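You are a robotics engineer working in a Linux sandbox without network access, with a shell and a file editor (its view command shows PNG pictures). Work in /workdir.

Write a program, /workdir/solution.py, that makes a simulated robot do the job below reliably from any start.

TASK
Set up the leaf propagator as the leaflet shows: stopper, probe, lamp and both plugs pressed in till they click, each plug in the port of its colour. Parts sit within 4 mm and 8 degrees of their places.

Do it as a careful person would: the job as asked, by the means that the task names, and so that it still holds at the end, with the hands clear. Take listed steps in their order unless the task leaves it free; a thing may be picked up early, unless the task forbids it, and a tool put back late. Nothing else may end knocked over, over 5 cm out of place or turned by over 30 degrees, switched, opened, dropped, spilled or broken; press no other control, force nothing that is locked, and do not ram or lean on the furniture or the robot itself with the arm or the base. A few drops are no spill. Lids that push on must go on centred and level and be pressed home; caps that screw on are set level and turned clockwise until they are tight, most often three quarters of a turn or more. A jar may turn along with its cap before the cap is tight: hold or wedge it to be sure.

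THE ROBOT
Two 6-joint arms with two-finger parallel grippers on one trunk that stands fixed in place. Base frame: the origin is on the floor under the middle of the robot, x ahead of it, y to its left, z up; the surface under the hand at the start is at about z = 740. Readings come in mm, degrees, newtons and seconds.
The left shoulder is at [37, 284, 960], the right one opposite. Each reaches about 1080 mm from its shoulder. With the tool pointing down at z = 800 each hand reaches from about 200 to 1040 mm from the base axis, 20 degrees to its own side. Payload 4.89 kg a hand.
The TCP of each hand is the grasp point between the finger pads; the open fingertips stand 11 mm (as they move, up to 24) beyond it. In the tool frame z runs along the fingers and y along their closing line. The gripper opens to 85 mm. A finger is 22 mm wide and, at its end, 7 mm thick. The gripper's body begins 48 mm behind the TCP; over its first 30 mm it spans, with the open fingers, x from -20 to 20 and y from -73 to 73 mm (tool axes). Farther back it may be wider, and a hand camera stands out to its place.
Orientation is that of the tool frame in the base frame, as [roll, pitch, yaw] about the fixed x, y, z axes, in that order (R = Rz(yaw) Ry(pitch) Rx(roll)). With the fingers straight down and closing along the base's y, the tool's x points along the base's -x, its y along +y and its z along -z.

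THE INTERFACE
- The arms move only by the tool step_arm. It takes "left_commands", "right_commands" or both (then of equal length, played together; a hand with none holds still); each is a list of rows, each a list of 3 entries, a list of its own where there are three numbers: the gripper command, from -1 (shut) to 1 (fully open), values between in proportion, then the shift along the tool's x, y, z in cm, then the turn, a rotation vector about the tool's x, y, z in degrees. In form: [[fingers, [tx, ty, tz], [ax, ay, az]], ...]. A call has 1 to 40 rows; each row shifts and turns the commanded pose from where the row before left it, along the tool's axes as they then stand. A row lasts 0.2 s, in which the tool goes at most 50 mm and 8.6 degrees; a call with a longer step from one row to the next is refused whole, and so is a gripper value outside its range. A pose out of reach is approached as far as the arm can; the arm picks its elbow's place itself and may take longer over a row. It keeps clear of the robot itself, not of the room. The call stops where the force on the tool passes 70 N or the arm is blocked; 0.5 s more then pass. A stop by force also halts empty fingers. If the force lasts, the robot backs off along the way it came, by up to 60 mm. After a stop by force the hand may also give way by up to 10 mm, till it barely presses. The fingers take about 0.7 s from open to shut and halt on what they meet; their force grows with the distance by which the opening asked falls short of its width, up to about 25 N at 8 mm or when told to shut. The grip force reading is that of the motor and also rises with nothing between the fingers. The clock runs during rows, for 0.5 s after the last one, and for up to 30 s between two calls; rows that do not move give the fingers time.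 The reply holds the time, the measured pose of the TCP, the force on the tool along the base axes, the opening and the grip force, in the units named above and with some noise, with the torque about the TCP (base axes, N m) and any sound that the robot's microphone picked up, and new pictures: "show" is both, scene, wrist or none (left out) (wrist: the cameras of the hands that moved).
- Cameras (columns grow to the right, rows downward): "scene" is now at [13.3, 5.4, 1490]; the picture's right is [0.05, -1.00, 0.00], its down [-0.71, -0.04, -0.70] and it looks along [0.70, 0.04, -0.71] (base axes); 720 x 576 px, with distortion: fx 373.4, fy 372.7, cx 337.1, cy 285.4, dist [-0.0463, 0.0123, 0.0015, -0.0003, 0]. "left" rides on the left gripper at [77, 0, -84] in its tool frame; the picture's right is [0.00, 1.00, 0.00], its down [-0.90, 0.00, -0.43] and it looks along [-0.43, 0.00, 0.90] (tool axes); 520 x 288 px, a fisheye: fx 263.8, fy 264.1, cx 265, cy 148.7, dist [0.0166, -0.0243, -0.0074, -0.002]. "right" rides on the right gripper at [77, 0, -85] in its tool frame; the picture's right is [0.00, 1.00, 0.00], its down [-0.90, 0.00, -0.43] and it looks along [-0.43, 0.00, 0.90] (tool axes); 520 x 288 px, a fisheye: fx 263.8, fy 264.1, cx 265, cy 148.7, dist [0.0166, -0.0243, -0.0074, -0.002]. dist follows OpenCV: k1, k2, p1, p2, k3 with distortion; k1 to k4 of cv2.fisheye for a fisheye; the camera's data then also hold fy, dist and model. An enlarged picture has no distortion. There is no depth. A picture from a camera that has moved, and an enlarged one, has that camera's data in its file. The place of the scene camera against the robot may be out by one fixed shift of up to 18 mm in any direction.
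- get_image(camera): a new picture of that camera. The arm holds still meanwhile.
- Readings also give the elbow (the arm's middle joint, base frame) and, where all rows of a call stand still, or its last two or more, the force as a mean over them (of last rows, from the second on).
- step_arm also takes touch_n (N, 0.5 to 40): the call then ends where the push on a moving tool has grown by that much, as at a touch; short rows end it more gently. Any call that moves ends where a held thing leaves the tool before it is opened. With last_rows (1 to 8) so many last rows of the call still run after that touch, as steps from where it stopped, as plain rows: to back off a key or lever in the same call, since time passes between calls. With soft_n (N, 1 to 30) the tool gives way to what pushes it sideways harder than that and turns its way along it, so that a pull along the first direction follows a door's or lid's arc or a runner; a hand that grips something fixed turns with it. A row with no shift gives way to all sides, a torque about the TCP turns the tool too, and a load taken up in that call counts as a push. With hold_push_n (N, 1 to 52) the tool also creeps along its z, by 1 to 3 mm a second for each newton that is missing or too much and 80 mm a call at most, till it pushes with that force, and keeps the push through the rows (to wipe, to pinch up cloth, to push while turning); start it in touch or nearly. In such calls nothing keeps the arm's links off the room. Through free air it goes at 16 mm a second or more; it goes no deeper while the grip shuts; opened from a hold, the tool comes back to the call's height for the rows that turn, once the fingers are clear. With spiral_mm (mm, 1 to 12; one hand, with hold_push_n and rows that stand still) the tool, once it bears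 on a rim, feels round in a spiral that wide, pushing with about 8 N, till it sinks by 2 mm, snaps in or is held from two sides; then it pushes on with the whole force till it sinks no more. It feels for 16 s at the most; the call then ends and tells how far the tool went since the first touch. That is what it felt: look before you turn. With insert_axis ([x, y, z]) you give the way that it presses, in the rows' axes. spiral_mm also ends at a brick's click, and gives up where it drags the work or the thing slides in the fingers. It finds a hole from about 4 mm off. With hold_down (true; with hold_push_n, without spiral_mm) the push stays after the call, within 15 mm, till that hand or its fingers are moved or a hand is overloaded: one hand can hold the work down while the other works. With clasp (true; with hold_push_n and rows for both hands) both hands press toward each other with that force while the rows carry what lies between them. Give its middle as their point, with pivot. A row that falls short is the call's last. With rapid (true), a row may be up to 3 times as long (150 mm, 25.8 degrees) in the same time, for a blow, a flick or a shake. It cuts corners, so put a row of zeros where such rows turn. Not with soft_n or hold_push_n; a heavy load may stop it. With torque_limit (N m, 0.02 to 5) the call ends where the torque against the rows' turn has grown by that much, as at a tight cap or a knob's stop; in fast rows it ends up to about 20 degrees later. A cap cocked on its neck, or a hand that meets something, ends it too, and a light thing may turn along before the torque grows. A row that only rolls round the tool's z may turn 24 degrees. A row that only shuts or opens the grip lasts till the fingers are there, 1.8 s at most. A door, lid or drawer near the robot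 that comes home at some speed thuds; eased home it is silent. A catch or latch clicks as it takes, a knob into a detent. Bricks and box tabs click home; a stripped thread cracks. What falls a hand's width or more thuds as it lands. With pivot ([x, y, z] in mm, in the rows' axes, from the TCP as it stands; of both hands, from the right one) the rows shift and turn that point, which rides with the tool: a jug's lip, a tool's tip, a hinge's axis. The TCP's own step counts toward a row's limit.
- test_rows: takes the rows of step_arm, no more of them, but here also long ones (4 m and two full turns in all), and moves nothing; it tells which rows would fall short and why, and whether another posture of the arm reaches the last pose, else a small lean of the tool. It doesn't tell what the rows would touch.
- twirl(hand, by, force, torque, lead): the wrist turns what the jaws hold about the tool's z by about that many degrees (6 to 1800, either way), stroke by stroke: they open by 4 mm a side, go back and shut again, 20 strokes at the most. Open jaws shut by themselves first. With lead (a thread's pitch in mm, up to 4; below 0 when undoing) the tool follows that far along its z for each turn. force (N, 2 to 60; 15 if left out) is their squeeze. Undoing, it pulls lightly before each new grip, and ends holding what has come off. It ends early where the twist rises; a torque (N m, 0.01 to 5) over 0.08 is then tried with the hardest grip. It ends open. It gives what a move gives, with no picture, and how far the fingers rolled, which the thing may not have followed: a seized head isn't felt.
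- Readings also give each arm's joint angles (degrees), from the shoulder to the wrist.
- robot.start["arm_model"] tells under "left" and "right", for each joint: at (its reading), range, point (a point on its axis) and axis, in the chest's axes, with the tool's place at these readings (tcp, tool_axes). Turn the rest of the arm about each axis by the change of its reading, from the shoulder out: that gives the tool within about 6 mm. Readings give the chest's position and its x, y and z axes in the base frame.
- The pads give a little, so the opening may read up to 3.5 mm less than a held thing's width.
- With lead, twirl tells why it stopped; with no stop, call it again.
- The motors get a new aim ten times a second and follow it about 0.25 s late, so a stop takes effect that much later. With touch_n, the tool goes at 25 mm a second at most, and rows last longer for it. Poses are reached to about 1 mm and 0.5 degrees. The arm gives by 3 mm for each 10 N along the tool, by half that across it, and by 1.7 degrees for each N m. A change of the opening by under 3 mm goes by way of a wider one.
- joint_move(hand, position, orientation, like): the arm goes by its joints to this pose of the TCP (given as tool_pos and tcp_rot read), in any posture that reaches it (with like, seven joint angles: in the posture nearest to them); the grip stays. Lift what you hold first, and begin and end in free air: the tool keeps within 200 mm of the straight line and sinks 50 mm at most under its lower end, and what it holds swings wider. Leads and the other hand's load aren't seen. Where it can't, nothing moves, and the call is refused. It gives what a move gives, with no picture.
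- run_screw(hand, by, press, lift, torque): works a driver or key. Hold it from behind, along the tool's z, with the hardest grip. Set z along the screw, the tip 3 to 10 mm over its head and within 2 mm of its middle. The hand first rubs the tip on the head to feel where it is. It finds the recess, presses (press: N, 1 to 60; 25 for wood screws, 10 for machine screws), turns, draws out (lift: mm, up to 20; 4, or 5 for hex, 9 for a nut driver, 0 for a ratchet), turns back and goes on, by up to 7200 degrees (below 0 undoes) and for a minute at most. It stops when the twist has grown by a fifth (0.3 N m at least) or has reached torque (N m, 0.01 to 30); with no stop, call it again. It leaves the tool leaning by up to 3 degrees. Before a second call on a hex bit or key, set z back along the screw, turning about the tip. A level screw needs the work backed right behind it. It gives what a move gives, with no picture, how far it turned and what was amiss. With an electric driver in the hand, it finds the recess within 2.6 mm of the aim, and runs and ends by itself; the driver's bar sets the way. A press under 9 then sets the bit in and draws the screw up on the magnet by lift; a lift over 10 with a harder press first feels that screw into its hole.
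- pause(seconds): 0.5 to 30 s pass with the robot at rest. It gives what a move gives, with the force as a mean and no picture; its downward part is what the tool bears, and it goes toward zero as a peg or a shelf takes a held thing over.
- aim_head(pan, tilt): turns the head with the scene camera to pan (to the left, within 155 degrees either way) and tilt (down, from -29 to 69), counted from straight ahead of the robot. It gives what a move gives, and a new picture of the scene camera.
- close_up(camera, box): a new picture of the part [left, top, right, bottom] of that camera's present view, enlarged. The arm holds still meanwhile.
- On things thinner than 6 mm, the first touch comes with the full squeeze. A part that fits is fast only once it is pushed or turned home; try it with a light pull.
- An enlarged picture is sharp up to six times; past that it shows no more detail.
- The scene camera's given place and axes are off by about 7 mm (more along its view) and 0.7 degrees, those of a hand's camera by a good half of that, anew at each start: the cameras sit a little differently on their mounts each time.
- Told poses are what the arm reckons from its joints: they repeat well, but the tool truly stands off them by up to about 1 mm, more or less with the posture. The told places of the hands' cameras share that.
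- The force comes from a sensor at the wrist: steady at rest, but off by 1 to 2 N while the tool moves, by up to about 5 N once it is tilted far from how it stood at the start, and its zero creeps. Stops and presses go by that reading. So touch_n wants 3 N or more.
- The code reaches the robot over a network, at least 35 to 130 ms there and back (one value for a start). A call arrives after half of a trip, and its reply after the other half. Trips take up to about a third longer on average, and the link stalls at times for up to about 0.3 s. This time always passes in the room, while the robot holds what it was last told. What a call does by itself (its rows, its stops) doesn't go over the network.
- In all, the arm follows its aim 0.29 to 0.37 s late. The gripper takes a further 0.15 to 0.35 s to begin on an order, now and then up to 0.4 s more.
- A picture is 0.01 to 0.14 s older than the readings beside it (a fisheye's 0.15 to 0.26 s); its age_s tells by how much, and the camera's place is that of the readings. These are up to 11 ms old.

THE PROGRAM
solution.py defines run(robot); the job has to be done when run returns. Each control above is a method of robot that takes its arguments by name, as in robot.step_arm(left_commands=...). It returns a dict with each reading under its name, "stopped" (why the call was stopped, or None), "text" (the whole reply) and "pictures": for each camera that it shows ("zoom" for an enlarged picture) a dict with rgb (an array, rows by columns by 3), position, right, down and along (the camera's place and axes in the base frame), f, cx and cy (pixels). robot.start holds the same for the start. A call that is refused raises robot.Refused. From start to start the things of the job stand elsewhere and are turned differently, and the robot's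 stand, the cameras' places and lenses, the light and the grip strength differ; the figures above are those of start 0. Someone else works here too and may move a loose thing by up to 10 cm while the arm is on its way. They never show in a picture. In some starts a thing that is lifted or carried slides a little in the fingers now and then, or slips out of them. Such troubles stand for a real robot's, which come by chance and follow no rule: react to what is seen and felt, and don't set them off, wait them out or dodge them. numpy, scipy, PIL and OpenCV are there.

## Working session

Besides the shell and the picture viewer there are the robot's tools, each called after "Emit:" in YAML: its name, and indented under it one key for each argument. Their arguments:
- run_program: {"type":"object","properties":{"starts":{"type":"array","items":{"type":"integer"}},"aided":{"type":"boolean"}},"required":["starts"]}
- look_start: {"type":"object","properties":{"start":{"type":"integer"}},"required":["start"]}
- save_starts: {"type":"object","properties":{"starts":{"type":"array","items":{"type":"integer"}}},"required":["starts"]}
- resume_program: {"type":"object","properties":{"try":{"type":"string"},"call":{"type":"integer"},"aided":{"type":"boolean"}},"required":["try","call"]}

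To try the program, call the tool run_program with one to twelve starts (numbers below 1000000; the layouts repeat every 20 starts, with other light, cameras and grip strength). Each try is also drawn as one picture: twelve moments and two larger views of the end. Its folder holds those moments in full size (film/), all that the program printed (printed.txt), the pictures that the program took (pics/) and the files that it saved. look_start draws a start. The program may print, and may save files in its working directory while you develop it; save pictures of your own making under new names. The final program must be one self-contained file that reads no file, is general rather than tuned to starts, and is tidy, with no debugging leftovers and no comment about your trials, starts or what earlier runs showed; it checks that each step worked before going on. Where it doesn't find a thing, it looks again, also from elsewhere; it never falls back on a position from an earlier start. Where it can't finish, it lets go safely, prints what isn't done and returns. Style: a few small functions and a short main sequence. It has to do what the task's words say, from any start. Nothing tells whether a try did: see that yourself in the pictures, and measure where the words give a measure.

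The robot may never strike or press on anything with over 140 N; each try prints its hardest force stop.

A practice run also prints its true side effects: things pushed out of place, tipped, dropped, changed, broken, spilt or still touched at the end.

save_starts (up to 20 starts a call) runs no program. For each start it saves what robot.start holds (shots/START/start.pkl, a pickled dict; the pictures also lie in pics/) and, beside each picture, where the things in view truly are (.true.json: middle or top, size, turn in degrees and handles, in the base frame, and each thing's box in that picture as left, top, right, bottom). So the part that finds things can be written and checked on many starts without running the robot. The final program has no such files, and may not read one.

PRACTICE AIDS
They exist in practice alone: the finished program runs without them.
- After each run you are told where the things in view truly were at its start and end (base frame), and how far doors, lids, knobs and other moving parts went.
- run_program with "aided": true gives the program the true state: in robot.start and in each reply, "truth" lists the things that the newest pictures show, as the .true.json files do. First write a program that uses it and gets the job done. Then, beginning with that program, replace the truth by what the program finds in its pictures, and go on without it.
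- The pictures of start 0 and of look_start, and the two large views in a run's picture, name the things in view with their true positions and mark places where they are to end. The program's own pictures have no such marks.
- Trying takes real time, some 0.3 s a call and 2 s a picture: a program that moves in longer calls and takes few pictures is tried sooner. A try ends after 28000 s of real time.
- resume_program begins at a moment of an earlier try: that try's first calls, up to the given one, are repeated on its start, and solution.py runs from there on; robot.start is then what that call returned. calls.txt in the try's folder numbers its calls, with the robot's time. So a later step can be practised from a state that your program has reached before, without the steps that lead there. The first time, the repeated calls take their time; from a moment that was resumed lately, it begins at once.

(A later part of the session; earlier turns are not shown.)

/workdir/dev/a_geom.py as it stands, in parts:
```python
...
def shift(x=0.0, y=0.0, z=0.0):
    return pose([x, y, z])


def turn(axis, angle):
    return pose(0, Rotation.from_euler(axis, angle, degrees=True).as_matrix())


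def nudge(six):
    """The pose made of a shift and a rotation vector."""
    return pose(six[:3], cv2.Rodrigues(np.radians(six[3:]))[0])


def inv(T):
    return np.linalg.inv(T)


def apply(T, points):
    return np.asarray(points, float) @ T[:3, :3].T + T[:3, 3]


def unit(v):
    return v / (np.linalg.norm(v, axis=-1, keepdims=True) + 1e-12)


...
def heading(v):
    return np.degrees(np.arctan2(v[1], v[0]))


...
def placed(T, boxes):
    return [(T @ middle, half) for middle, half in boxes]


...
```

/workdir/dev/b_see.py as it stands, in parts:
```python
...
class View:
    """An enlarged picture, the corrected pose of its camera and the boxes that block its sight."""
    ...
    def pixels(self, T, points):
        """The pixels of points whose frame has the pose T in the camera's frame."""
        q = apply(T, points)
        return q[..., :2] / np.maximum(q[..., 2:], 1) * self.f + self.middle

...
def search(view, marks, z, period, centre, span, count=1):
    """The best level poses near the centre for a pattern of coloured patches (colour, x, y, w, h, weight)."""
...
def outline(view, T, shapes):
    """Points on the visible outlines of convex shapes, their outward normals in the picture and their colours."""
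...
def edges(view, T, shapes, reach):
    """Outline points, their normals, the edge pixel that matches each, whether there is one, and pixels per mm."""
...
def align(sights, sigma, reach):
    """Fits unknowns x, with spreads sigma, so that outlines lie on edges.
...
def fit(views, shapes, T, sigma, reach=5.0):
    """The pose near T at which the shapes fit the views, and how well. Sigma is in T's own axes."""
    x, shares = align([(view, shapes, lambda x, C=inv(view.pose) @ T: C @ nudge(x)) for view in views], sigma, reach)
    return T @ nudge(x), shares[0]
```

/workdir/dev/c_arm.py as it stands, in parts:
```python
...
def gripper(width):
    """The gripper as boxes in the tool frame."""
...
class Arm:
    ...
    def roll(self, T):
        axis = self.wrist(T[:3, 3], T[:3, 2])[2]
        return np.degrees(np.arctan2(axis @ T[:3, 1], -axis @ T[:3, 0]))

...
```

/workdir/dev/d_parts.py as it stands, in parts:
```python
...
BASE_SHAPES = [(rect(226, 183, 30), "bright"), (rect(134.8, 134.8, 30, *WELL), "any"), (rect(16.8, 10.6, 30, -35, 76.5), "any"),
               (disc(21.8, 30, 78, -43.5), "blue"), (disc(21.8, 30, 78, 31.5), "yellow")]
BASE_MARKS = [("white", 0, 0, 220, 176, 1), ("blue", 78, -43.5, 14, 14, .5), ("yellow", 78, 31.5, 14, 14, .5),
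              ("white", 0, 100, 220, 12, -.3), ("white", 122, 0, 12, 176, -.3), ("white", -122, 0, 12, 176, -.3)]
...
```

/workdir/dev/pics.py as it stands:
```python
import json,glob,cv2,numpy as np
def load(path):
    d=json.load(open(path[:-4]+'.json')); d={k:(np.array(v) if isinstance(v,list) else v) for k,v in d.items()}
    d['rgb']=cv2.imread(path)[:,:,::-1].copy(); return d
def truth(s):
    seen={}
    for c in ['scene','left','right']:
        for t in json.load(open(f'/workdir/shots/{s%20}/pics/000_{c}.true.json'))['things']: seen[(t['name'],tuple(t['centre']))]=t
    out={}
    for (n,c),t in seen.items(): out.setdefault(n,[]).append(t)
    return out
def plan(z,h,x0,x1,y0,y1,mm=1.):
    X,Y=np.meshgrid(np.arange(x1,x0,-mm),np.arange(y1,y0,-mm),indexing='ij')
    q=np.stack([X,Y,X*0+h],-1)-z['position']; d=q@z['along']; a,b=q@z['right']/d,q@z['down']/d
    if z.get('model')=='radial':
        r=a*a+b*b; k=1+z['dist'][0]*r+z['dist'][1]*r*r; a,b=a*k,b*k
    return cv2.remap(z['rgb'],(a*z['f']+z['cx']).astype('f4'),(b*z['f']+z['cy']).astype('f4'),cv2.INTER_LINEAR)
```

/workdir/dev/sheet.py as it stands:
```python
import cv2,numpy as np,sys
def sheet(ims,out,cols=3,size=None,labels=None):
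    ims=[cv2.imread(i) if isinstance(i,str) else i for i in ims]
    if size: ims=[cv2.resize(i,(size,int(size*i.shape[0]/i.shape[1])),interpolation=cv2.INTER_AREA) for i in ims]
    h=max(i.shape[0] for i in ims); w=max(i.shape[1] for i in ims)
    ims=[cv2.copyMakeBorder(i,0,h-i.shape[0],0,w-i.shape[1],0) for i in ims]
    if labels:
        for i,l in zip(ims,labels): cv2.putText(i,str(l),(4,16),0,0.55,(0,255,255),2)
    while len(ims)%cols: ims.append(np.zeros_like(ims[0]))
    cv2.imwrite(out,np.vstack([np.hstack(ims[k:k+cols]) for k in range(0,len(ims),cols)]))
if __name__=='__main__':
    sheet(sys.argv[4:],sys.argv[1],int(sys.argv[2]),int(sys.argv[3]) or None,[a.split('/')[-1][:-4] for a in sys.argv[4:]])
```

View /tmp/a.png

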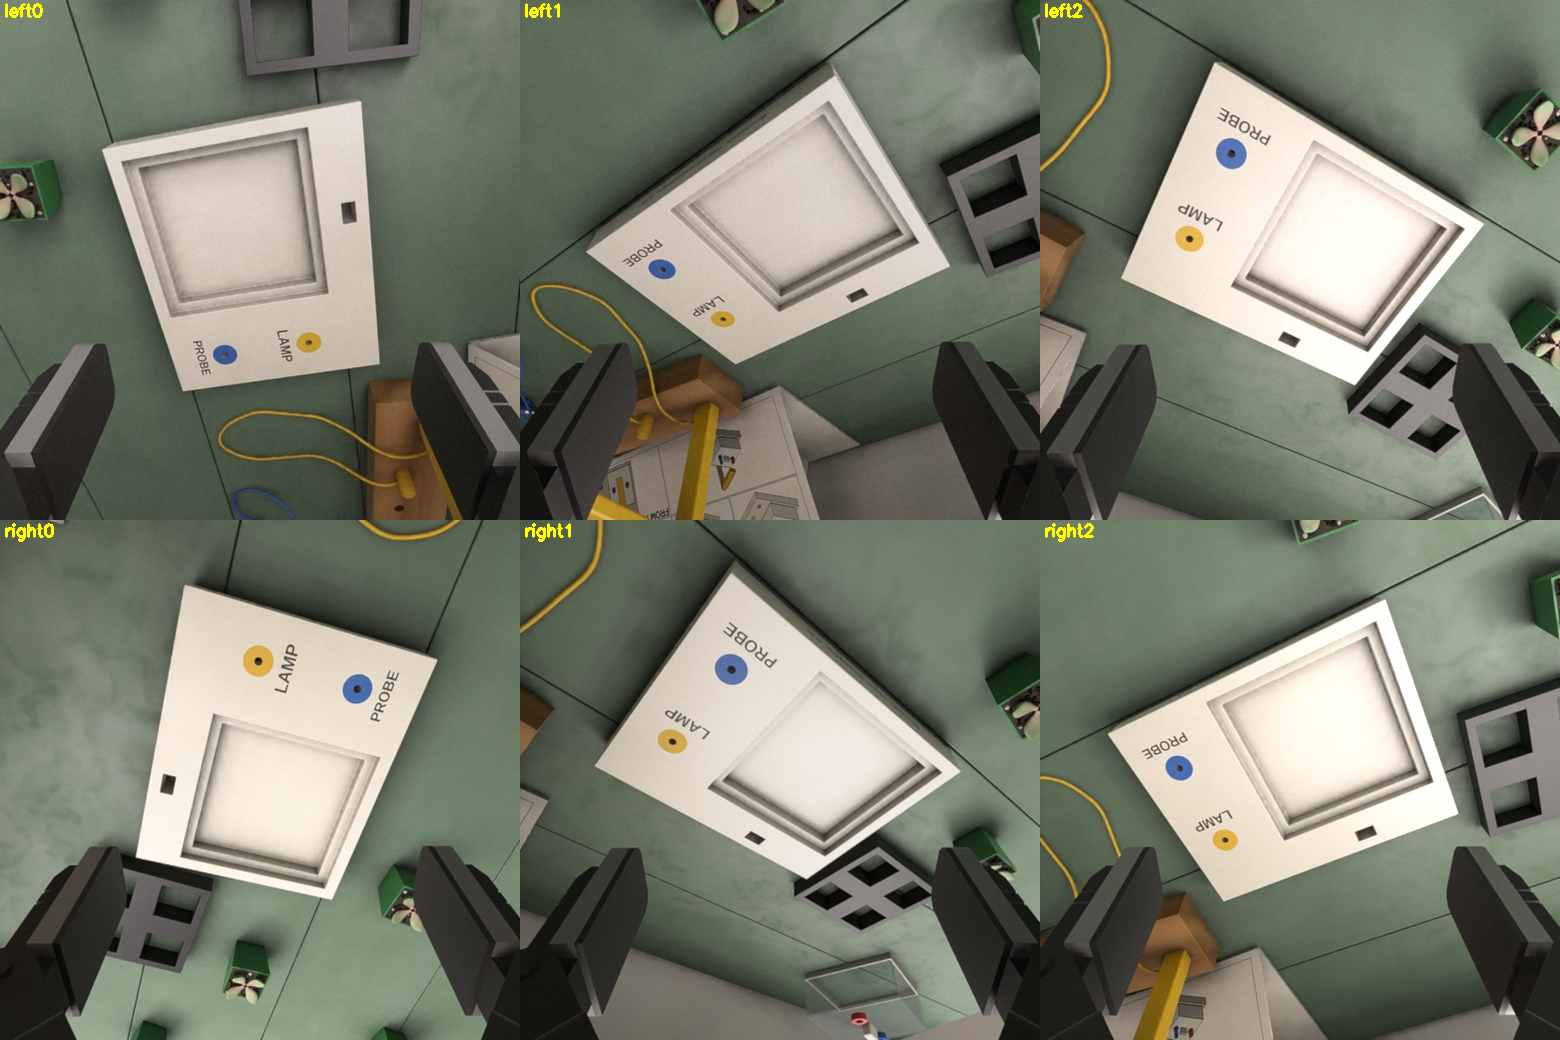

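```bash
cd /workdir/dev; cat > lib.py <<'E'
import os,sys,pickle,glob,json
for _f in sorted(glob.glob('/workdir/dev/[a-z]_*.py')): exec(compile(open(_f).read(),_f,'exec'))
from sheet import sheet
import pics
np.set_printoptions(precision=2,suppress=True,linewidth=200)
def draw(view,T,shapes,im=None,col=(255,0,255),k=1):
    if im is None: im=cv2.resize(view.rgb[:,:,::-1].astype(np.uint8),None,fx=k,fy=k,interpolation=cv2.INTER_CUBIC)
    C=inv(view.pose)@T
    for u,v in (view.pixels(C,outline(view,C,shapes)[0])+.5)*k-.5: cv2.circle(im,(int(u*16),int(v*16)),14,col,-1,cv2.LINE_AA,4)
    return im
def six(T): return np.r_[T[:3,3],Rotation.from_matrix(T[:3,:3]).as_rotvec(degrees=True)]
E
cat > t2.py <<'E'
from lib import *
def padshapes(w,x=11,end=11,th=7):
    return [(np.array([[a,s*(w/2+b),z] for a in(-x,x) for b in(0,th) for z in(end,end-37)]),'any') for s in(-1,1)]
ims=[]
for s in [32,6,10,11,13,14,15,16,17,18,19]:
    l=pickle.load(open(f'../runs/010_start{s}/log.pkl','rb'))
    t=pics.truth(s)['propagator base'][0]['centre']; B0=shift(t[0],t[1],740)@turn('z',-90)
    for side in['left','right']:
        vs=[View(l[side+str(k)],covers=placed(l[side+str(k)]['tool'],gripper(85))) for k in range(3)]
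        x,sh=align([(v,BASE_SHAPES,lambda x,v=v:inv(v.told@nudge(x[:6]))@B0@nudge(x[6:])) for v in vs],[5,5,5,.6,.6,.6,5,5,.3,.02,.02,.01],12)
        for v in vs: v.pose=v.told@nudge(x[:6]); v.covers=[]
        tools=[l[side+str(k)]['tool'] for k in range(3)]
        y,sh2=align([(v,padshapes(85),lambda y,v=v,T=T:inv(v.pose)@T@nudge(y)) for v,T in zip(vs,tools)],[3,3,3,.01,.01,1],3)
        print(s,side,x,np.array(sh),'|',y,np.array(sh2))
        if s in(13,): ims.append(draw(vs[1],tools[1]@nudge(y),padshapes(85),k=2)[600:])
sheet(ims,'/tmp/a.png',1)
E
python t2.py
```

```text
32 left [0. 0. 0. 0. 0. 0. 0. 0. 0. 0. 0. 0.] [0. 0. 0.] | [-2.29 -0.03  1.04  0.    0.   -0.23] [0.49 0.42 0.23]
32 right [0. 0. 0. 0. 0. 0. 0. 0. 0. 0. 0. 0.] [0. 0. 0.] | [-0.68  0.87 -3.95 -0.    0.    3.1 ] [0.15 0.19 0.24]
6 left [0. 0. 0. 0. 0. 0. 0. 0. 0. 0. 0. 0.] [0. 0. 0.] | [-1.44  0.73  1.61  0.   -0.   -0.9 ] [0.55 0.26 0.26]
6 right [0. 0. 0. 0. 0. 0. 0. 0. 0. 0. 0. 0.] [0. 0. 0.] | [ 0.58 -0.7   0.06  0.    0.   -0.36] [0.1  0.3  0.52]
10 left [0. 0. 0. 0. 0. 0. 0. 0. 0. 0. 0. 0.] [0. 0. 0.] | [-1.24  0.03 -0.84 -0.   -0.   -0.51] [0.34 0.34 0.38]
10 right [0. 0. 0. 0. 0. 0. 0. 0. 0. 0. 0. 0.] [0. 0. 0.] | [-0.93 -1.03 -0.52  0.    0.   -0.25] [0.1  0.21 0.55]
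11 left [0. 0. 0. 0. 0. 0. 0. 0. 0. 0. 0. 0.] [0. 0. 0.] | [-1.69 -0.92 -0.25 -0.    0.    1.33] [0.13 0.54 0.51]
11 right [0. 0. 0. 0. 0. 0. 0. 0. 0. 0. 0. 0.] [0. 0. 0.] | [ 0.15 -0.35 -2.72  0.   -0.   -1.97] [0.23 0.58 0.63]
13 left [0. 0. 0. 0. 0. 0. 0. 0. 0. 0. 0. 0.] [0. 0. 0.] | [-0.27 -0.15  0.41 -0.   -0.    0.24] [0.53 0.12 0.32]
13 right [0. 0. 0. 0. 0. 0. 0. 0. 0. 0. 0. 0.] [0. 0. 0.] | [ 0.8   0.75  3.02  0.   -0.    0.28] [0.48 0.44 0.28]
14 left [0. 0. 0. 0. 0. 0. 0. 0. 0. 0. 0. 0.] [0. 0. 0.] | [-0.69 -0.72  0.81 -0.   -0.    1.18] [0.63 0.3  0.1 ]
14 right [0. 0. 0. 0. 0. 0. 0. 0. 0. 0. 0. 0.] [0. 0. 0.] | [-0.16 -0.49  0.3  -0.    0.   -0.61] [0.63 0.48 0.16]
15 left [0. 0. 0. 0. 0. 0. 0. 0. 0. 0. 0. 0.] [0. 0. 0.] | [-2.33  0.45  0.87  0.   -0.   -1.49] [0.37 0.38 0.32]
15 right [0. 0. 0. 0. 0. 0. 0. 0. 0. 0. 0. 0.] [0. 0. 0.] | [-1.19  1.29  0.62 -0.   -0.    1.43] [0.69 0.27 0.34]Traceback (most recent call last):
  File "/workdir/dev/t2.py", line 7, in <module>
    t=pics.truth(s)['propagator base'][0]['centre']; B0=shift(t[0],t[1],740)@turn('z',-90)
      ~~~~~~~~~~~~~^^^^^^^^^^^^^^^^^^^
KeyError: 'propagator base'
```

View /tmp/a.png

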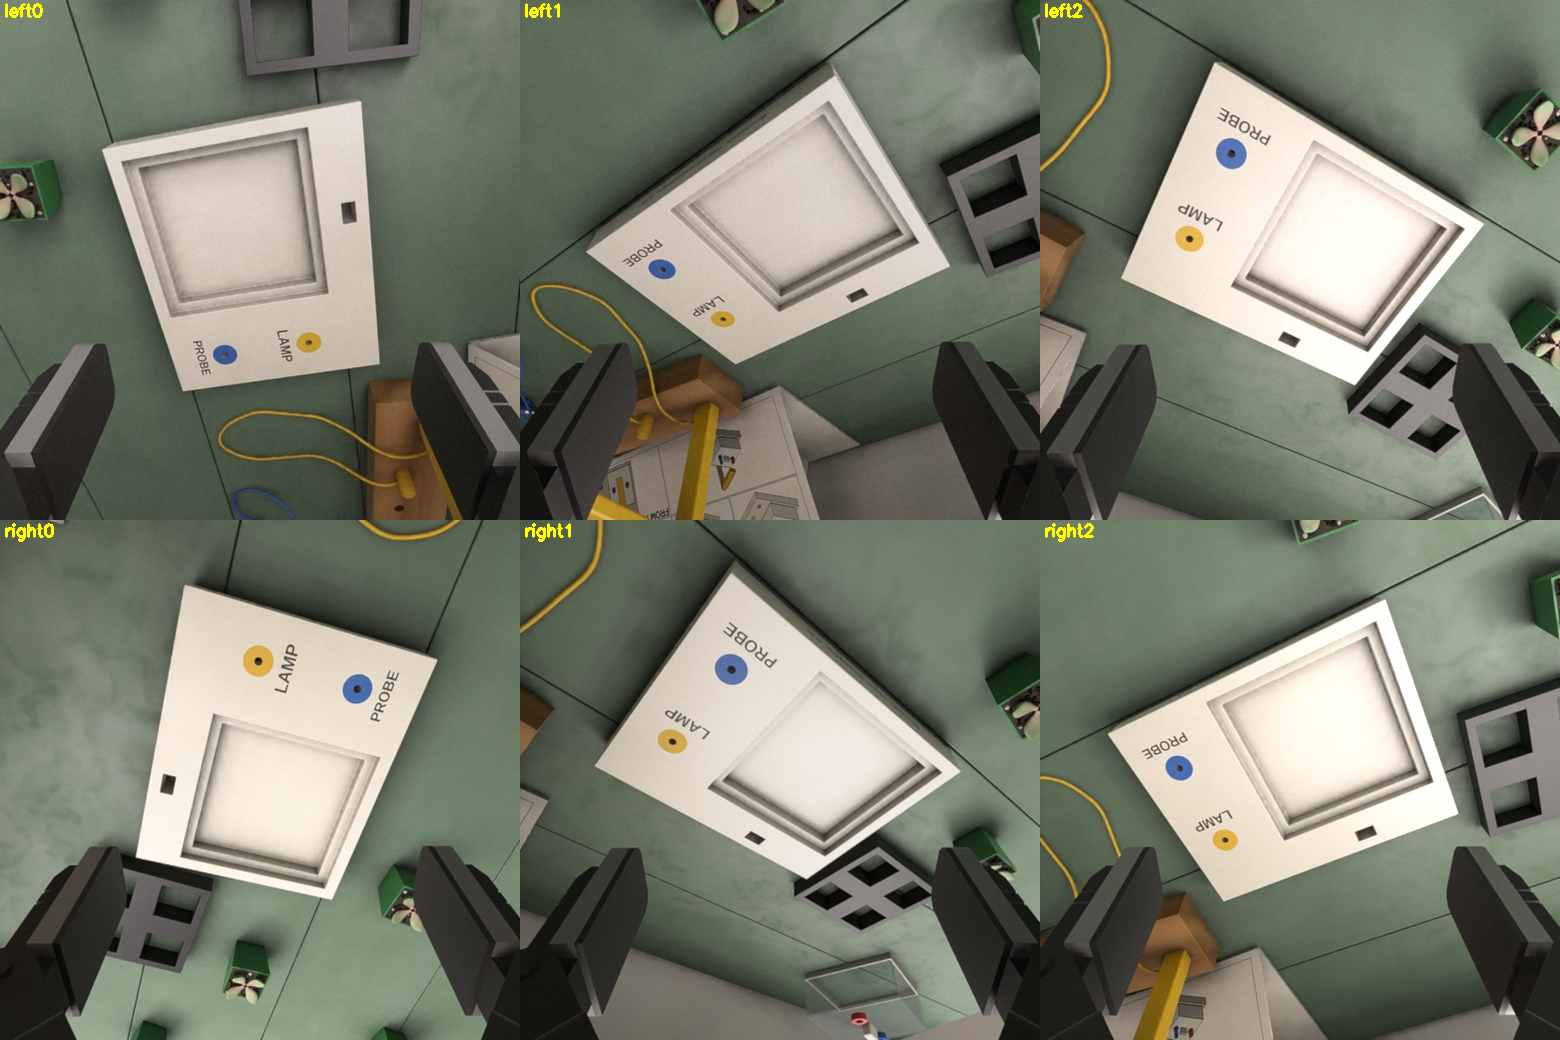

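```bash
cd /workdir/dev; python - <<'E'
s=open('t2.py').read()
s=s.replace("gripper(85)))","gripper(85)[:-1]))").replace("t=pics.truth(s)['propagator base'][0]['centre']; B0=shift(t[0],t[1],740)@turn('z',-90)",
"v=View(l['mid']); B0,q=fit([v],BASE_SHAPES,search(v,BASE_MARKS,770,(0,360),[680,0],200)[0][1]@shift(z=-30),[10,10,.1,.01,.01,5],10)")
s=s.replace("[5,5,5,.6,.6,.6,5,5,.3,.02,.02,.01],12","[5,5,5,.6,.6,.6,15,15,.3,.02,.02,2],20").replace("print(s,side,x,","print(s,side,x[:6],six(B0@nudge(x[6:]))[[0,1,2,5]],")
open('t2.py','w').write(s)
E
python t2.py
```

```text
32 left [ 0.35 -2.39  1.98  0.   -0.28  0.45] [ 747.67 -114.56  740.26  -90.26] [0.9  0.92 0.88] | [ 0.    0.14 -1.47  0.    0.    0.02] [0.28 0.85 0.12]
32 right [-2.4   1.89 -4.79  0.14  0.25  0.34] [ 756.76 -113.46  739.99  -90.28] [0.95 0.95 0.95] | [-0.09  0.42 -4.06 -0.   -0.   -1.99] [0.27 0.29 0.26]
6 left [-0.51  1.13 -4.56  0.5   0.07  0.48] [650.16 -64.69 740.28 -90.  ] [0.9  0.91 0.97] | [ 0.11  0.37  0.24 -0.    0.    0.14] [0.59 0.28 0.29]
6 right [1.24 2.8  3.84 0.03 0.34 0.08] [647.48 -65.94 740.01 -90.1 ] [1.   0.92 0.96] | [ 1.27 -0.43 -1.62 -0.   -0.   -0.18] [0.08 0.8  0.2 ]
10 left [ 1.57 -0.49  4.27 -0.03 -0.03 -0.05] [647.03  46.01 739.74 -89.83] [0.58 0.61 0.58] | [ 0.84 -1.1  -2.26 -0.   -0.   -0.75] [0.29 0.59 0.57]
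10 right [ 3.58 -0.2  -0.5  -0.15  0.04  0.78] [650.2   47.04 740.06 -90.77] [0.54 0.55 0.61] | [ 0.88  0.38 -0.57  0.    0.    0.16] [0.31 0.21 0.23]
11 left [ 3.92  1.66  3.36  0.12 -0.53 -0.17] [699.72  33.88 739.87 -90.34] [0.9  0.98 0.95] | [-0.51 -0.64 -0.92 -0.   -0.   -0.13] [0.09 0.39 0.72]
11 right [ 0.12  0.22  1.52  0.57  0.18 -0.02] [698.1   36.69 740.16 -89.65] [1.   0.92 0.97] | [ 0.94  0.02 -0.79  0.   -0.   -0.65] [0.32 0.27 0.85]
13 left [ 0.79 -1.81  0.43  0.07 -0.36  0.42] [597.17  37.88 739.56 -89.88] [0.9  0.94 0.95] | [ 0.24 -0.03 -0.11  0.   -0.   -0.34] [0.45 0.48 0.09]
13 right [-2.23  3.25 -3.5   0.21  0.06  0.2 ] [599.9   35.69 740.08 -89.86] [1.   0.94 0.97] | [ 0.34 -0.75  0.71 -0.    0.    0.96] [0.75 0.37 0.24]
14 left [ 1.25  0.66 -0.96  0.4   0.12 -0.33] [700.94  34.58 740.22 -89.81] [0.9  1.   0.92] | [-1.71  0.23  0.82 -0.    0.    0.82] [0.51 0.64 0.11]
14 right [ 0.86 -0.59 -0.76 -0.09 -0.06  0.08] [697.7   34.01 739.64 -89.74] [1.   0.91 0.96] | [ 0.59  0.18 -0.27 -0.   -0.   -0.56] [0.64 0.47 0.17]
15 left [-2.39  0.05 -0.37  0.13 -0.08  0.57] [597.29  36.04 739.94 -90.25] [0.9  0.92 0.92] | [ 0.67 -0.11 -1.5   0.   -0.    0.18] [0.26 0.78 0.13]
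15 right [-2.82 -0.26 -3.03  0.01  0.1  -0.24] [600.28  35.08 739.6  -89.84] [1.   0.94 0.96] | [-0.88 -0.72  0.46 -0.   -0.    0.31] [0.38 0.56 0.18]
16 left [-3.3  -3.01  1.93 -0.03 -0.08  0.13] [749.04 -16.6  740.17 -89.85] [0.89 1.   0.93] | [-0.52 -1.12 -0.87  0.   -0.   -1.16] [0.22 0.49 0.55]
16 right [ 0.64 -3.25  3.07 -0.24  0.09 -0.04] [748.26 -12.28 740.28 -89.97] [1.   0.9  0.95] | [ 0.83  1.29 -0.37 -0.   -0.   -0.08] [0.37 0.49 0.86]
17 left [ 0.09 -2.    1.49  0.13 -0.02 -0.2 ] [699.47  44.21 739.94 -89.9 ] [0.6  0.55 0.57] | [-0.65 -0.64  0.74 -0.    0.    0.34] [0.3  0.61 0.54]
17 right [ 0.19  1.63 -4.34 -0.3   0.19  0.39] [698.41  36.43 740.03 -90.21] [1.   0.94 0.98] | [ 1.09  1.03  0.2   0.   -0.   -0.75] [0.3  0.4  0.67]
18 left [-1.62  3.56 -3.97  0.01  0.39  0.64] [648.87 -13.64 740.12 -90.2 ] [0.91 0.94 0.95] | [-0.83  1.07 -0.57 -0.   -0.   -0.45] [0.39 0.64 0.27]
18 right [-2.97  0.37 -1.46  0.03  0.27 -0.02] [648.72 -17.7  739.83 -90.12] [1.   0.92 1.  ] | [ 0.19 -1.03  0.29 -0.   -0.   -0.5 ] [0.35 0.44 0.41]
19 left [-1.21  3.77  4.79  0.14 -0.07  0.05] [685.01 -14.37 739.93 -90.07] [0.32 0.38 0.38] | [-0.86 -0.28  0.09  0.    0.   -0.79] [0.13 0.49 0.41]
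19 right [-4.2  -0.65  6.74 -0.04 -0.4  -0.57] [678.7  -14.8  740.02 -89.8 ] [0.44 0.3  0.33] | [-1.24 -0.69  1.09  0.   -0.   -0.1 ] [0.51 0.71 0.3 ]
```

View /tmp/a.png

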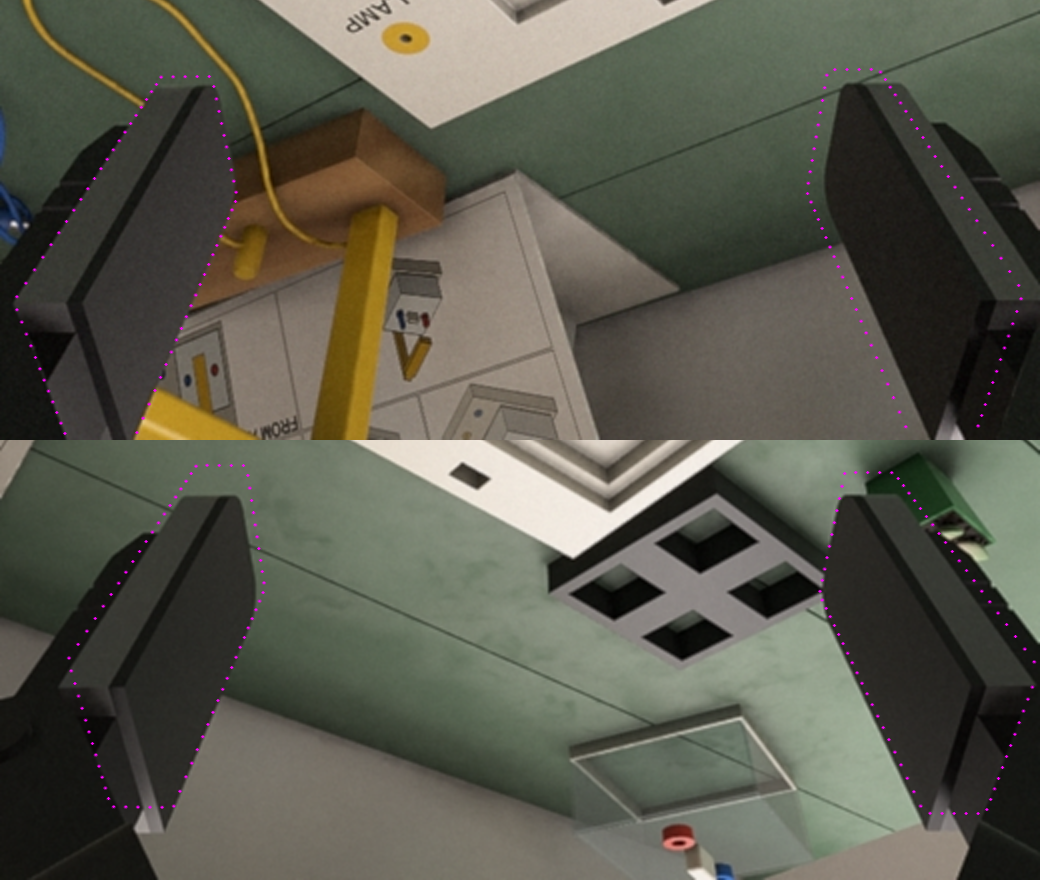

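```bash
cd /workdir/dev; ls ../runs/010_start32 ../shots/12 ; head -c 1500 ../runs/010_start32/printed.txt; cat > t3.py <<'E'
from lib import *
for s in [32,17,19]:
    l=pickle.load(open(f'../runs/010_start{s}/log.pkl','rb'))
    print(pics.truth(s).get('propagator base'))
    v=View(l['mid']); B0,q=fit([v],BASE_SHAPES,search(v,BASE_MARKS,770,(0,360),[680,0],200)[0][1]@shift(z=-30),[10,10,.1,.01,.01,5],10)
    print('scene',six(B0),q)
    for side in['left','right']:
        for k in range(3):
            d=l[side+str(k)]; v=View(d,covers=placed(d['tool'],gripper(85)[:-1]))
            B=search(v,BASE_MARKS,770,(0,360),B0[:2,3],50)[0][1]@shift(z=-30)
            B,q=fit([v],BASE_SHAPES,B,[10,10,10,2,2,5],8)
            print(side,k,six(B),round(q,2),six(inv(d['tool'])@v.told),d['tool'][:3,3],round(heading(d['tool'][:3,0])))
E
python t3.py
```

```text
../runs/010_start32:
calls.txt
film
film.png
log.pkl
pics
printed.txt
solution.py

../shots/12:
pics
start.pkl
[{'name': 'propagator base', 'centre': [749.0, -115.0, 755.0], 'size': [226.0, 183.0, 30.0], 'yaw': -90.0, 'tilt': 0, 'foot_top_z': [740.0, 770.0], 'box': [274, 156, 391, 237]}]
scene [ 772.17 -118.81  740.      0.     -0.    -89.93] 0.49382716049382713
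left 0 [ 748.66 -116.26  742.71    0.01   -0.11  -89.74] 0.9 [ 76.6   -1.83 -84.76 -20.03 -19.85  88.37] [768.  -51.5 999.8] 78
left 1 [ 748.81 -114.09  743.55   -0.34   -0.03  -89.87] 0.92 [ 77.65  -0.99 -84.86 -20.05 -19.99  88.33] [659.9 -43.5 975.6] 142
left 2 [ 748.06 -112.81  743.35   -0.03    0.12  -89.68] 0.88 [ 78.34   0.75 -84.83 -20.05 -20.08  88.29] [ 694.9 -144.8 1000. ] -152
right 0 [ 757.14 -111.82  735.39    0.33   -0.39  -90.14] 0.95 [ 76.15  -1.02 -84.27 -19.95 -19.99  88.27] [ 707.5 -230.9 1056.4] -112
right 1 [ 757.16 -111.71  735.37    0.33   -0.39  -90.13] 0.95 [ 76.16  -1.07 -84.13 -19.99 -20.07  88.25] [ 707.4 -230.9 1056.3] -112
right 2 [ 757.39 -111.55  735.41    0.33   -0.37  -90.13] 0.95 [ 75.78  -1.09 -84.44 -20.01 -20.08  88.31] [ 707.6 -230.7 1055.6] -112
[{'name': 'propagator base', 'centre': [699.0, 35.0, 755.0], 'size': [226.0, 183.0, 30.0], 'yaw': -90.0, 'tilt': 0, 'foot_top_z': [740.0, 770.0], 'box': [357, 90, 468, 188]}]
scene [703.93  48.58 740.    -0.     0.   -89.8 ] 0.6330645161290323
left 0 [699.38  31.84 742.75  -0.1   -0.34 -90.09] 0.9 [ 75.23   0.3  -85.   -20.01 -19.98  88.39] [703.3 113.8 992.5] 85
left 1 [700.31  33.73 743.22   0.01  -0.19 -90.08] 1.0 [ 75.92  -1.22 -84.74 -19.97 -19.98  88.41] [594.9 108.8 969.1] 150
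left 2 [700.89  34.72 742.59   0.11   0.18 -90.05] 0.97 [ 77.59  -1.51 -85.13 -19.89 -20.02  88.47] [643.9  12.8 993.5] -145
right 0 [700.19  35.54 734.25   0.27  -0.45 -89.99] 1.0 [ 75.24   0.4  -84.47 -19.94 -20.01  88.38] [710.  -14.9 993.1] -79
right 1 [699.53  35.12 734.67  -0.33  -0.29 -89.98] 0.94 [ 76.55   1.53 -84.55 -19.93 -20.03  88.44] [602.7 -20.9 969.8] -144
right 2 [696.49  35.83 734.66  -0.62   0.05 -89.99] 0.98 [ 78.22   1.19 -84.64 -19.95 -20.05  88.45] [639.6  80.  993.5] 151
[{'name': 'propagator base', 'centre': [649.0, -15.0, 755.0], 'size': [226.0, 183.0, 30.0], 'yaw': -90.0, 'tilt': 0, 'foot_top_z': [740.0, 770.0], 'box': [330, 114, 457, 215]}]
scene [674.59 -16.24 740.    -0.    -0.   -90.17] 0.5403225806451613
left 0 [650.06 -10.31 742.49   0.1   -0.41 -89.97] 0.9 [ 77.06  -1.62 -85.26 -20.04 -19.92  88.33] [679.4  48.6 993.3] 80
left 1 [644.02  -9.94 741.68   0.04  -0.16 -89.99] 1.0 [ 78.68  -0.61 -85.41 -20.07 -19.99  88.32] [571.9  54.1 969.4] 144
left 2 [642.78 -15.21 743.01   0.08   0.16 -89.99] 0.96 [ 77.84   1.49 -85.17 -20.   -20.08  88.3 ] [611.  -47.1 993.7] -150
right 0 [644.57 -18.17 746.14  -0.39   0.26 -90.2 ] 1.0 [ 76.86  -1.4  -84.37 -19.88 -20.06  88.29] [677.7 -79.6 993.8] -82
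right 1 [643.55 -11.4  745.8    0.22   0.7  -89.94] 0.9 [ 75.79  -0.7  -84.05 -20.06 -20.13  88.31] [569.3 -81.7 969. ] -146
right 2 [652.13  -7.7  746.45   0.51   0.02 -90.24] 0.95 [ 75.36   0.75 -84.5  -20.09 -19.96  88.32] [612.3  18.8 994.3] 149
```

```bash
cd /workdir/dev; cut -c1-260 ../runs/010_start32/calls.txt | sed -n 1,60p; cat > t3.py <<'E'
from lib import *
MOUNT=None
for s in [32,6,10,11,13,14,15,16,17,18,19]:
    l=pickle.load(open(f'../runs/010_start{s}/log.pkl','rb'))
    t=pics.truth(s).get('propagator base'); t=t[0]['centre'] if t else [749,-15]
    for side in['left','right']:
        ds=[l[side+str(k)] for k in range(3)]
        out=[]
        for mode in(0,1):
            vs=[View(d,covers=placed(d['tool'],gripper(85)[:-1])) for d in ds]
            if mode:
                for v,d in zip(vs,ds): v.told=v.pose=d['tool']@shift(77,0,-84.5)@turn('y',-25.5)@turn('z',90)
            B0=shift(t[0],t[1],740)@turn('z',-90)
            x,sh=align([(v,BASE_SHAPES,lambda x,v=v:inv(v.told@nudge(x[:6]))@B0@nudge(x[6:])) for v in vs],[5,5,5,.6,.6,.6,15,15,2,.02,.02,2],10)
            out+=[x[[6,7,8,11]],round(np.mean(sh),2)]
        off=[v['position']-apply(v['tool'],[77,0,-84.5]) for v in ds]
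        print(s,side,*out,*off)
E
python t3.py
```

```text
1 2.0 s step_arm
2 3.3 s step_arm
3 4.4 s aim_head
4 4.5 s close_up
5 4.5 s close_up
6 4.6 s close_up
7 9.0 s step_arm
8 10.1 s pause
9 10.1 s close_up
10 13.3 s step_arm
11 14.4 s pause
12 14.4 s close_up
13 17.7 s step_arm
14 18.8 s pause
15 18.8 s close_up
16 20.0 s step_arm
17 22.6 s step_arm
18 23.7 s pause
19 23.8 s close_up
20 24.7 s step_arm
21 25.7 s pause
22 25.8 s close_up
23 26.7 s step_arm
24 27.7 s pause
25 27.8 s close_up
26 28.7 s step_arm
27 29.7 s pause
28 29.8 s close_up
29 30.7 s step_arm
32 left [-0.46 -1.34  0.97 -0.36] 0.9 [-0.17 -0.34 -0.48 -0.  ] 0.9 [-1.88  0.    0.27] [-1.18 -0.34  0.18] [-1.53  0.05  0.33]
32 right [-3.61 15.89 -0.66  1.8 ] 0.41 [-2.76  4.52 -0.63 -0.17] 0.94 [ 1.28  0.42 -0.13] [ 1.33  0.4  -0.28] [1.48 0.72 0.07]
6 left [-0.3   1.11  1.69  0.06] 0.92 [ 0.17 -0.19 -0.03 -0.22] 0.92 [1.17 0.38 0.61] [1.67 0.51 0.51] [1.67 0.63 0.53]
6 right [ 0.94 -1.53  0.05 -0.12] 0.96 [-0.45 -0.53  0.13  0.17] 0.97 [-0.96 -0.8  -0.23] [-0.75 -1.04  0.34] [-0.97 -1.14  0.13]
10 left [-0.44 -0.91 -1.04  0.04] 0.95 [-0.92  0.95 -0.53  0.27] 0.94 [-1.62 -0.54  0.37] [-1.39 -0.2   0.44] [-1.42 -0.48  0.67]
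10 right [-1.1   2.15 -0.86 -0.52] 1.0 [-0.13  1.26 -0.6   0.11] 1.0 [ 1.01  1.18 -0.06] [1.17 0.95 0.01] [1.25 0.47 0.07]
11 left [ 1.14  0.72 -0.45 -0.27] 0.94 [-0.36  0.02 -0.98 -0.71] 0.95 [ 0.55 -1.83  0.53] [ 0.23 -1.56  0.61] [ 0.8  -1.46  0.27]
11 right [-1.69 -0.91  0.38  0.34] 0.96 [-0.26 -0.42 -1.02  0.19] 0.96 [-0.98  1.45  0.2 ] [-0.99  1.5   0.21] [-0.87  1.2   0.17]
13 left [-2.87 -0.83 -1.97  0.04] 0.94 [-1.2  -0.16 -1.6  -0.19] 0.93 [-1.08  1.04  0.47] [-1.04  1.32  0.75] [-0.8   1.49  0.7 ]
13 right [-0.69  1.89  0.21  0.13] 0.97 [-1.23  0.39 -0.98  0.42] 0.97 [ 1.32 -0.51  0.1 ] [ 1.38 -0.8   0.28] [ 1.42 -1.07  0.24]
14 left [0.41 1.94 0.71 0.16] 0.94 [0.51 0.62 2.7  0.26] 0.93 [ 1.22 -0.28  0.47] [ 1.55 -0.37  0.25] [ 1.53 -0.01  0.53]
14 right [ 0.98 -1.28 -0.98  0.3 ] 0.96 [ 0.79  0.02 -1.11  0.16] 0.96 [-1.04 -0.07  0.2 ] [-1.21 -0.27 -0.05] [-1.02 -0.41  0.17]
15 left [-1.03 -0.71 -0.16 -0.24] 0.91 [-0.68  0.47  1.2  -0.03] 0.91 [-1.49  0.35  0.67] [-1.68  0.49  0.81] [-1.36  0.53  0.46]
15 right [-0.09  2.31 -1.08  0.18] 0.97 [-0.28  0.38 -2.18 -0.12] 0.97 [ 1.3  -0.06  0.07] [1.37 0.08 0.27] [1.62 0.07 0.17]
16 left [1.6  0.03 0.7  0.12] 0.94 [ 0.15  0.28 -0.8   0.03] 0.94 [-0.52 -1.99  0.43] [-0.11 -1.6   0.61] [-0.19 -1.99  0.57]
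16 right [-2.73 -0.76  1.    0.01] 0.95 [-0.9  -0.44  0.29 -0.23] 0.95 [-0.51  1.65 -0.1 ] [-0.19  1.52 -0.06] [-0.4  1.5  0.1]
17 left [ 1.32  0.51 -0.22 -0.01] 0.94 [-0.62  0.01  0.15 -0.28] 0.96 [ 0.14 -1.79  0.5 ] [ 0.23 -1.55  0.51] [ 0.38 -1.57  0.63]
17 right [-1.43 -0.59  0.11 -0.21] 0.97 [-0.04  0.08  0.49  0.04] 0.97 [-0.74  1.65 -0.03] [-0.57  1.48  0.17] [-0.5   1.63  0.13]
18 left [-1.37 -0.14  0.51 -0.25] 0.93 [ 0.27 -0.95 -0.53 -0.44] 0.93 [0.6  1.68 0.67] [1.01 1.5  0.78] [0.88 1.56 0.63]
18 right [ 2.69 -0.27 -0.51 -0.11] 0.97 [ 0.67 -0.22 -0.83  0.21] 0.98 [-0.01 -1.48  0.24] [ 0.15 -1.5  -0.19] [-0.09 -1.86  0.17]
19 left [-0.75 -1.4  -1.16 -0.39] 0.95 [-0.16 -0.21  0.45 -0.32] 0.95 [-1.58  0.35  0.77] [-1.86  0.59  0.44] [-1.47  0.89  0.67]
19 right [-0.15  1.88  0.08  0.12] 0.95 [-0.08 -0.27 -0.33 -0.  ] 0.95 [ 1.36  0.34 -0.13] [ 1.46  0.13 -0.13] [ 1.79 -0.21  0.  ]
```

```bash
cd /workdir/dev; ls ../runs/010_start32/film; python sheet.py /tmp/a.png 3 500 $(ls ../runs/010_start32/film/*.png | sed -n '6p;7p;8p;9p;10p;12p')
```

```text
00_0s.png
01_4s.png
02_4s.png
03_10s.png
04_10s.png
05_18s.png
06_18s.png
07_24s.png
08_24s.png
09_30s.png
10_30s.png
11_31s.png
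```

View /tmp/a.png

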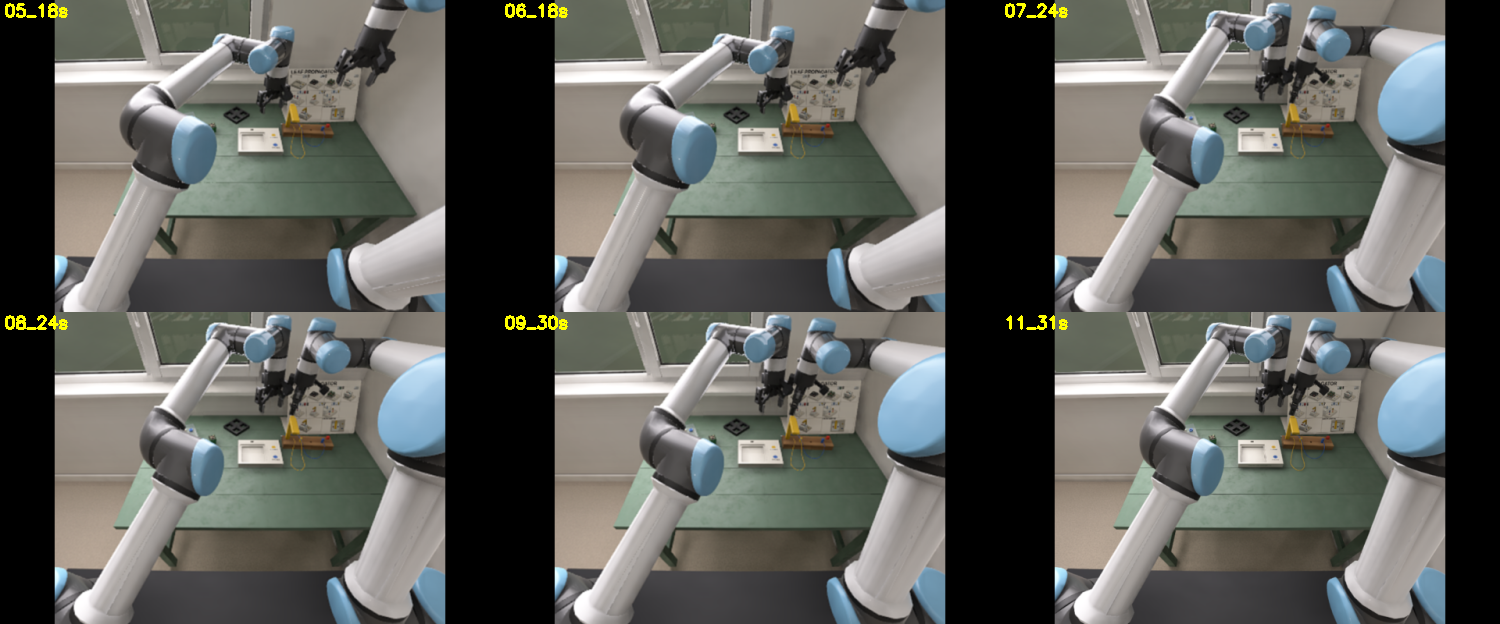

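```bash
cd /workdir/dev; cat > t2.py <<'E'
from lib import *
MOUNT=shift(77,0,-84.5)@turn('y',-25.5)@turn('z',90)
def padshapes(p):
    w,th,x,end,c=p
    return [(np.array([[a*(x-i),s*(w+b),z] for a in(-1,1) for b in(0,th) for i,z in((c,end),(0,end-c),(0,end-37))]),'any') for s in(-1,1)]
data=[]
for s in [6,10,11,13,14,15,16,17,18,19]:
    l=pickle.load(open(f'../runs/010_start{s}/log.pkl','rb'))
    t=pics.truth(s).get('propagator base'); t=t[0]['centre'] if t else [749,-15]
    B0=shift(t[0],t[1],740)@turn('z',-90)
    for side in['left','right']:
        ds=[l[side+str(k)] for k in range(3)]
        vs=[View(d,covers=placed(d['tool'],gripper(85)[:-1])) for d in ds]
        for v,d in zip(vs,ds): v.told=v.pose=d['tool']@MOUNT
        x,sh=align([(v,BASE_SHAPES,lambda x,v=v:inv(v.told@nudge(x[:6]))@B0@nudge(x[6:])) for v in vs],[5,5,5,.6,.6,.6,.1,.1,.1,.02,.02,.01],10)
        for v in vs: v.pose=v.told@nudge(x[:6]); v.covers=[]
        data.append((s,side,vs,inv(MOUNT@nudge(x[:6])),x[:6],[d['tool'] for d in ds]))
p=np.array([43.3,7,11,10.5,2.5])
def sd(v,C,p,uv):  # signed distance of pixels to the nearest hull
    out=[]
    for c,_ in padshapes(p):
        h=cv2.convexHull(v.pixels(C,c).astype('f4'))[:,0].astype(float); e=unit(np.roll(h,-1,0)-h)[:,::-1]*[1,-1]
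        out.append(((uv[:,None]-h)*e).sum(2).max(1))
    return np.min(out,0)
for reach in(2,1.5,1,.8):
    ms=[]
    for s,side,vs,C,x,_ in data:
        for v in vs:
            pts,n,uv,ok,sc=edges(v,C,padshapes(p),reach); ok&=pts[:,2]>-22; ms.append((v,C,uv[ok]))
    r=least_squares(lambda p:np.concatenate([sd(v,C,p,uv) for v,C,uv in ms]),p,loss='cauchy',f_scale=1,diff_step=1e-3); p=r.x; print(p,np.median(abs(r.fun)))
ims=[]
for s,side,vs,C,x,tools in data:
    y,sh2=align([(v,padshapes(p),lambda y:C@nudge(y)) for v in vs],[3,3,3,.01,.01,1],3)
    print(s,side,x,y[[0,1,2,5]],np.array(sh2))
    if s==13: ims.append(draw(vs[1],tools[1]@nudge(y),padshapes(p),k=2)[600:])
sheet(ims,'/tmp/a.png',1)
E
python t2.py
```

```text
[42.56  6.98 10.75 10.24  2.87] 0.8599714159211018
[42.53  6.98 10.7  10.16  2.8 ] 0.7689741337761782
[42.55  6.9  10.76 10.24  2.93] 0.7424505699865536
[42.53  6.95 10.71 10.19  2.72] 0.7139265034017671
6 left [ 0.09  1.51 -4.74  0.49 -0.02  0.36] [-0.72 -0.04 -0.03  0.08] [0.82 0.82 0.82]
6 right [ 0.51  3.22  4.07  0.07  0.5  -0.08] [-0.13 -0.15  0.04  0.04] [0.91 0.91 0.88]
10 left [ 3.32 -1.33  3.62 -0.16 -0.42  0.1 ] [ 1.65  0.7  -0.07 -0.28] [0.98 0.96 0.97]
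10 right [ 2.21 -1.92  0.31 -0.36  0.25  0.29] [0.55 0.63 0.2  0.12] [0.89 0.89 0.89]
11 left [ 2.08  2.62  2.79  0.2  -0.27 -0.31] [-1.04 -0.04 -0.47  0.06] [0.91 0.88 0.9 ]
11 right [ 1.13  0.02  1.53  0.53 -0.05  0.37] [ 0.08 -0.18  0.32 -0.18] [0.98 0.96 0.95]
13 left [ 0.47 -1.21 -0.54  0.05 -0.27  0.48] [ 0.4   0.27 -0.91  0.07] [0.99 0.95 0.96]
13 right [-1.21  4.71 -4.83  0.51 -0.13  0.27] [-0.59  0.58 -1.24  0.15] [0.78 0.79 0.8 ]
14 left [ 2.54  0.45 -1.75  0.44 -0.18 -0.25] [ 0.47  0.04  0.19 -0.13] [0.82 0.8  0.79]
14 right [ 2.14  0.04 -1.14 -0.05 -0.28  0.28] [ 0.09 -0.01  0.05 -0.1 ] [0.84 0.84 0.84]
15 left [-2.61 -1.19 -1.22 -0.09 -0.06  0.3 ] [ 0.82  0.31 -0.   -0.09] [0.89 0.87 0.88]
15 right [-2.08 -0.68 -3.29 -0.05  0.06 -0.17] [ 0.36  0.08 -0.09  0.  ] [0.81 0.79 0.8 ]
16 left [-3.49 -2.7   1.65  0.   -0.04  0.26] [-0.45 -0.15 -0.28  0.07] [0.93 0.92 0.9 ]
16 right [ 0.68 -3.68  3.49 -0.32  0.01  0.03] [0.08 0.06 0.89 0.03] [0.96 0.98 1.  ]
17 left [-0.29 -1.42  1.24  0.21 -0.01 -0.05] [-0.16 -0.5   0.38 -0.11] [0.98 0.99 0.98]
17 right [-0.49  1.97 -4.43 -0.25  0.26  0.24] [-0.03 -0.07 -0.01 -0.08] [0.84 0.81 0.82]
18 left [-2.46  5.7  -4.36  0.28  0.55  0.49] [-1.68 -0.75 -1.14  0.33] [0.82 0.82 0.8 ]
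18 right [-2.73  1.26 -1.49  0.13  0.28 -0.15] [-0.16  0.26 -0.15 -0.09] [0.85 0.87 0.86]
19 left [-0.72  3.86  4.04  0.08 -0.12 -0.1 ] [-0.32 -0.07 -0.23  0.01] [0.93 0.91 0.91]
19 right [-3.9  -0.46  6.89 -0.03 -0.42 -0.46] [-0.03  0.03  0.26 -0.02] [0.95 0.95 0.94]
```

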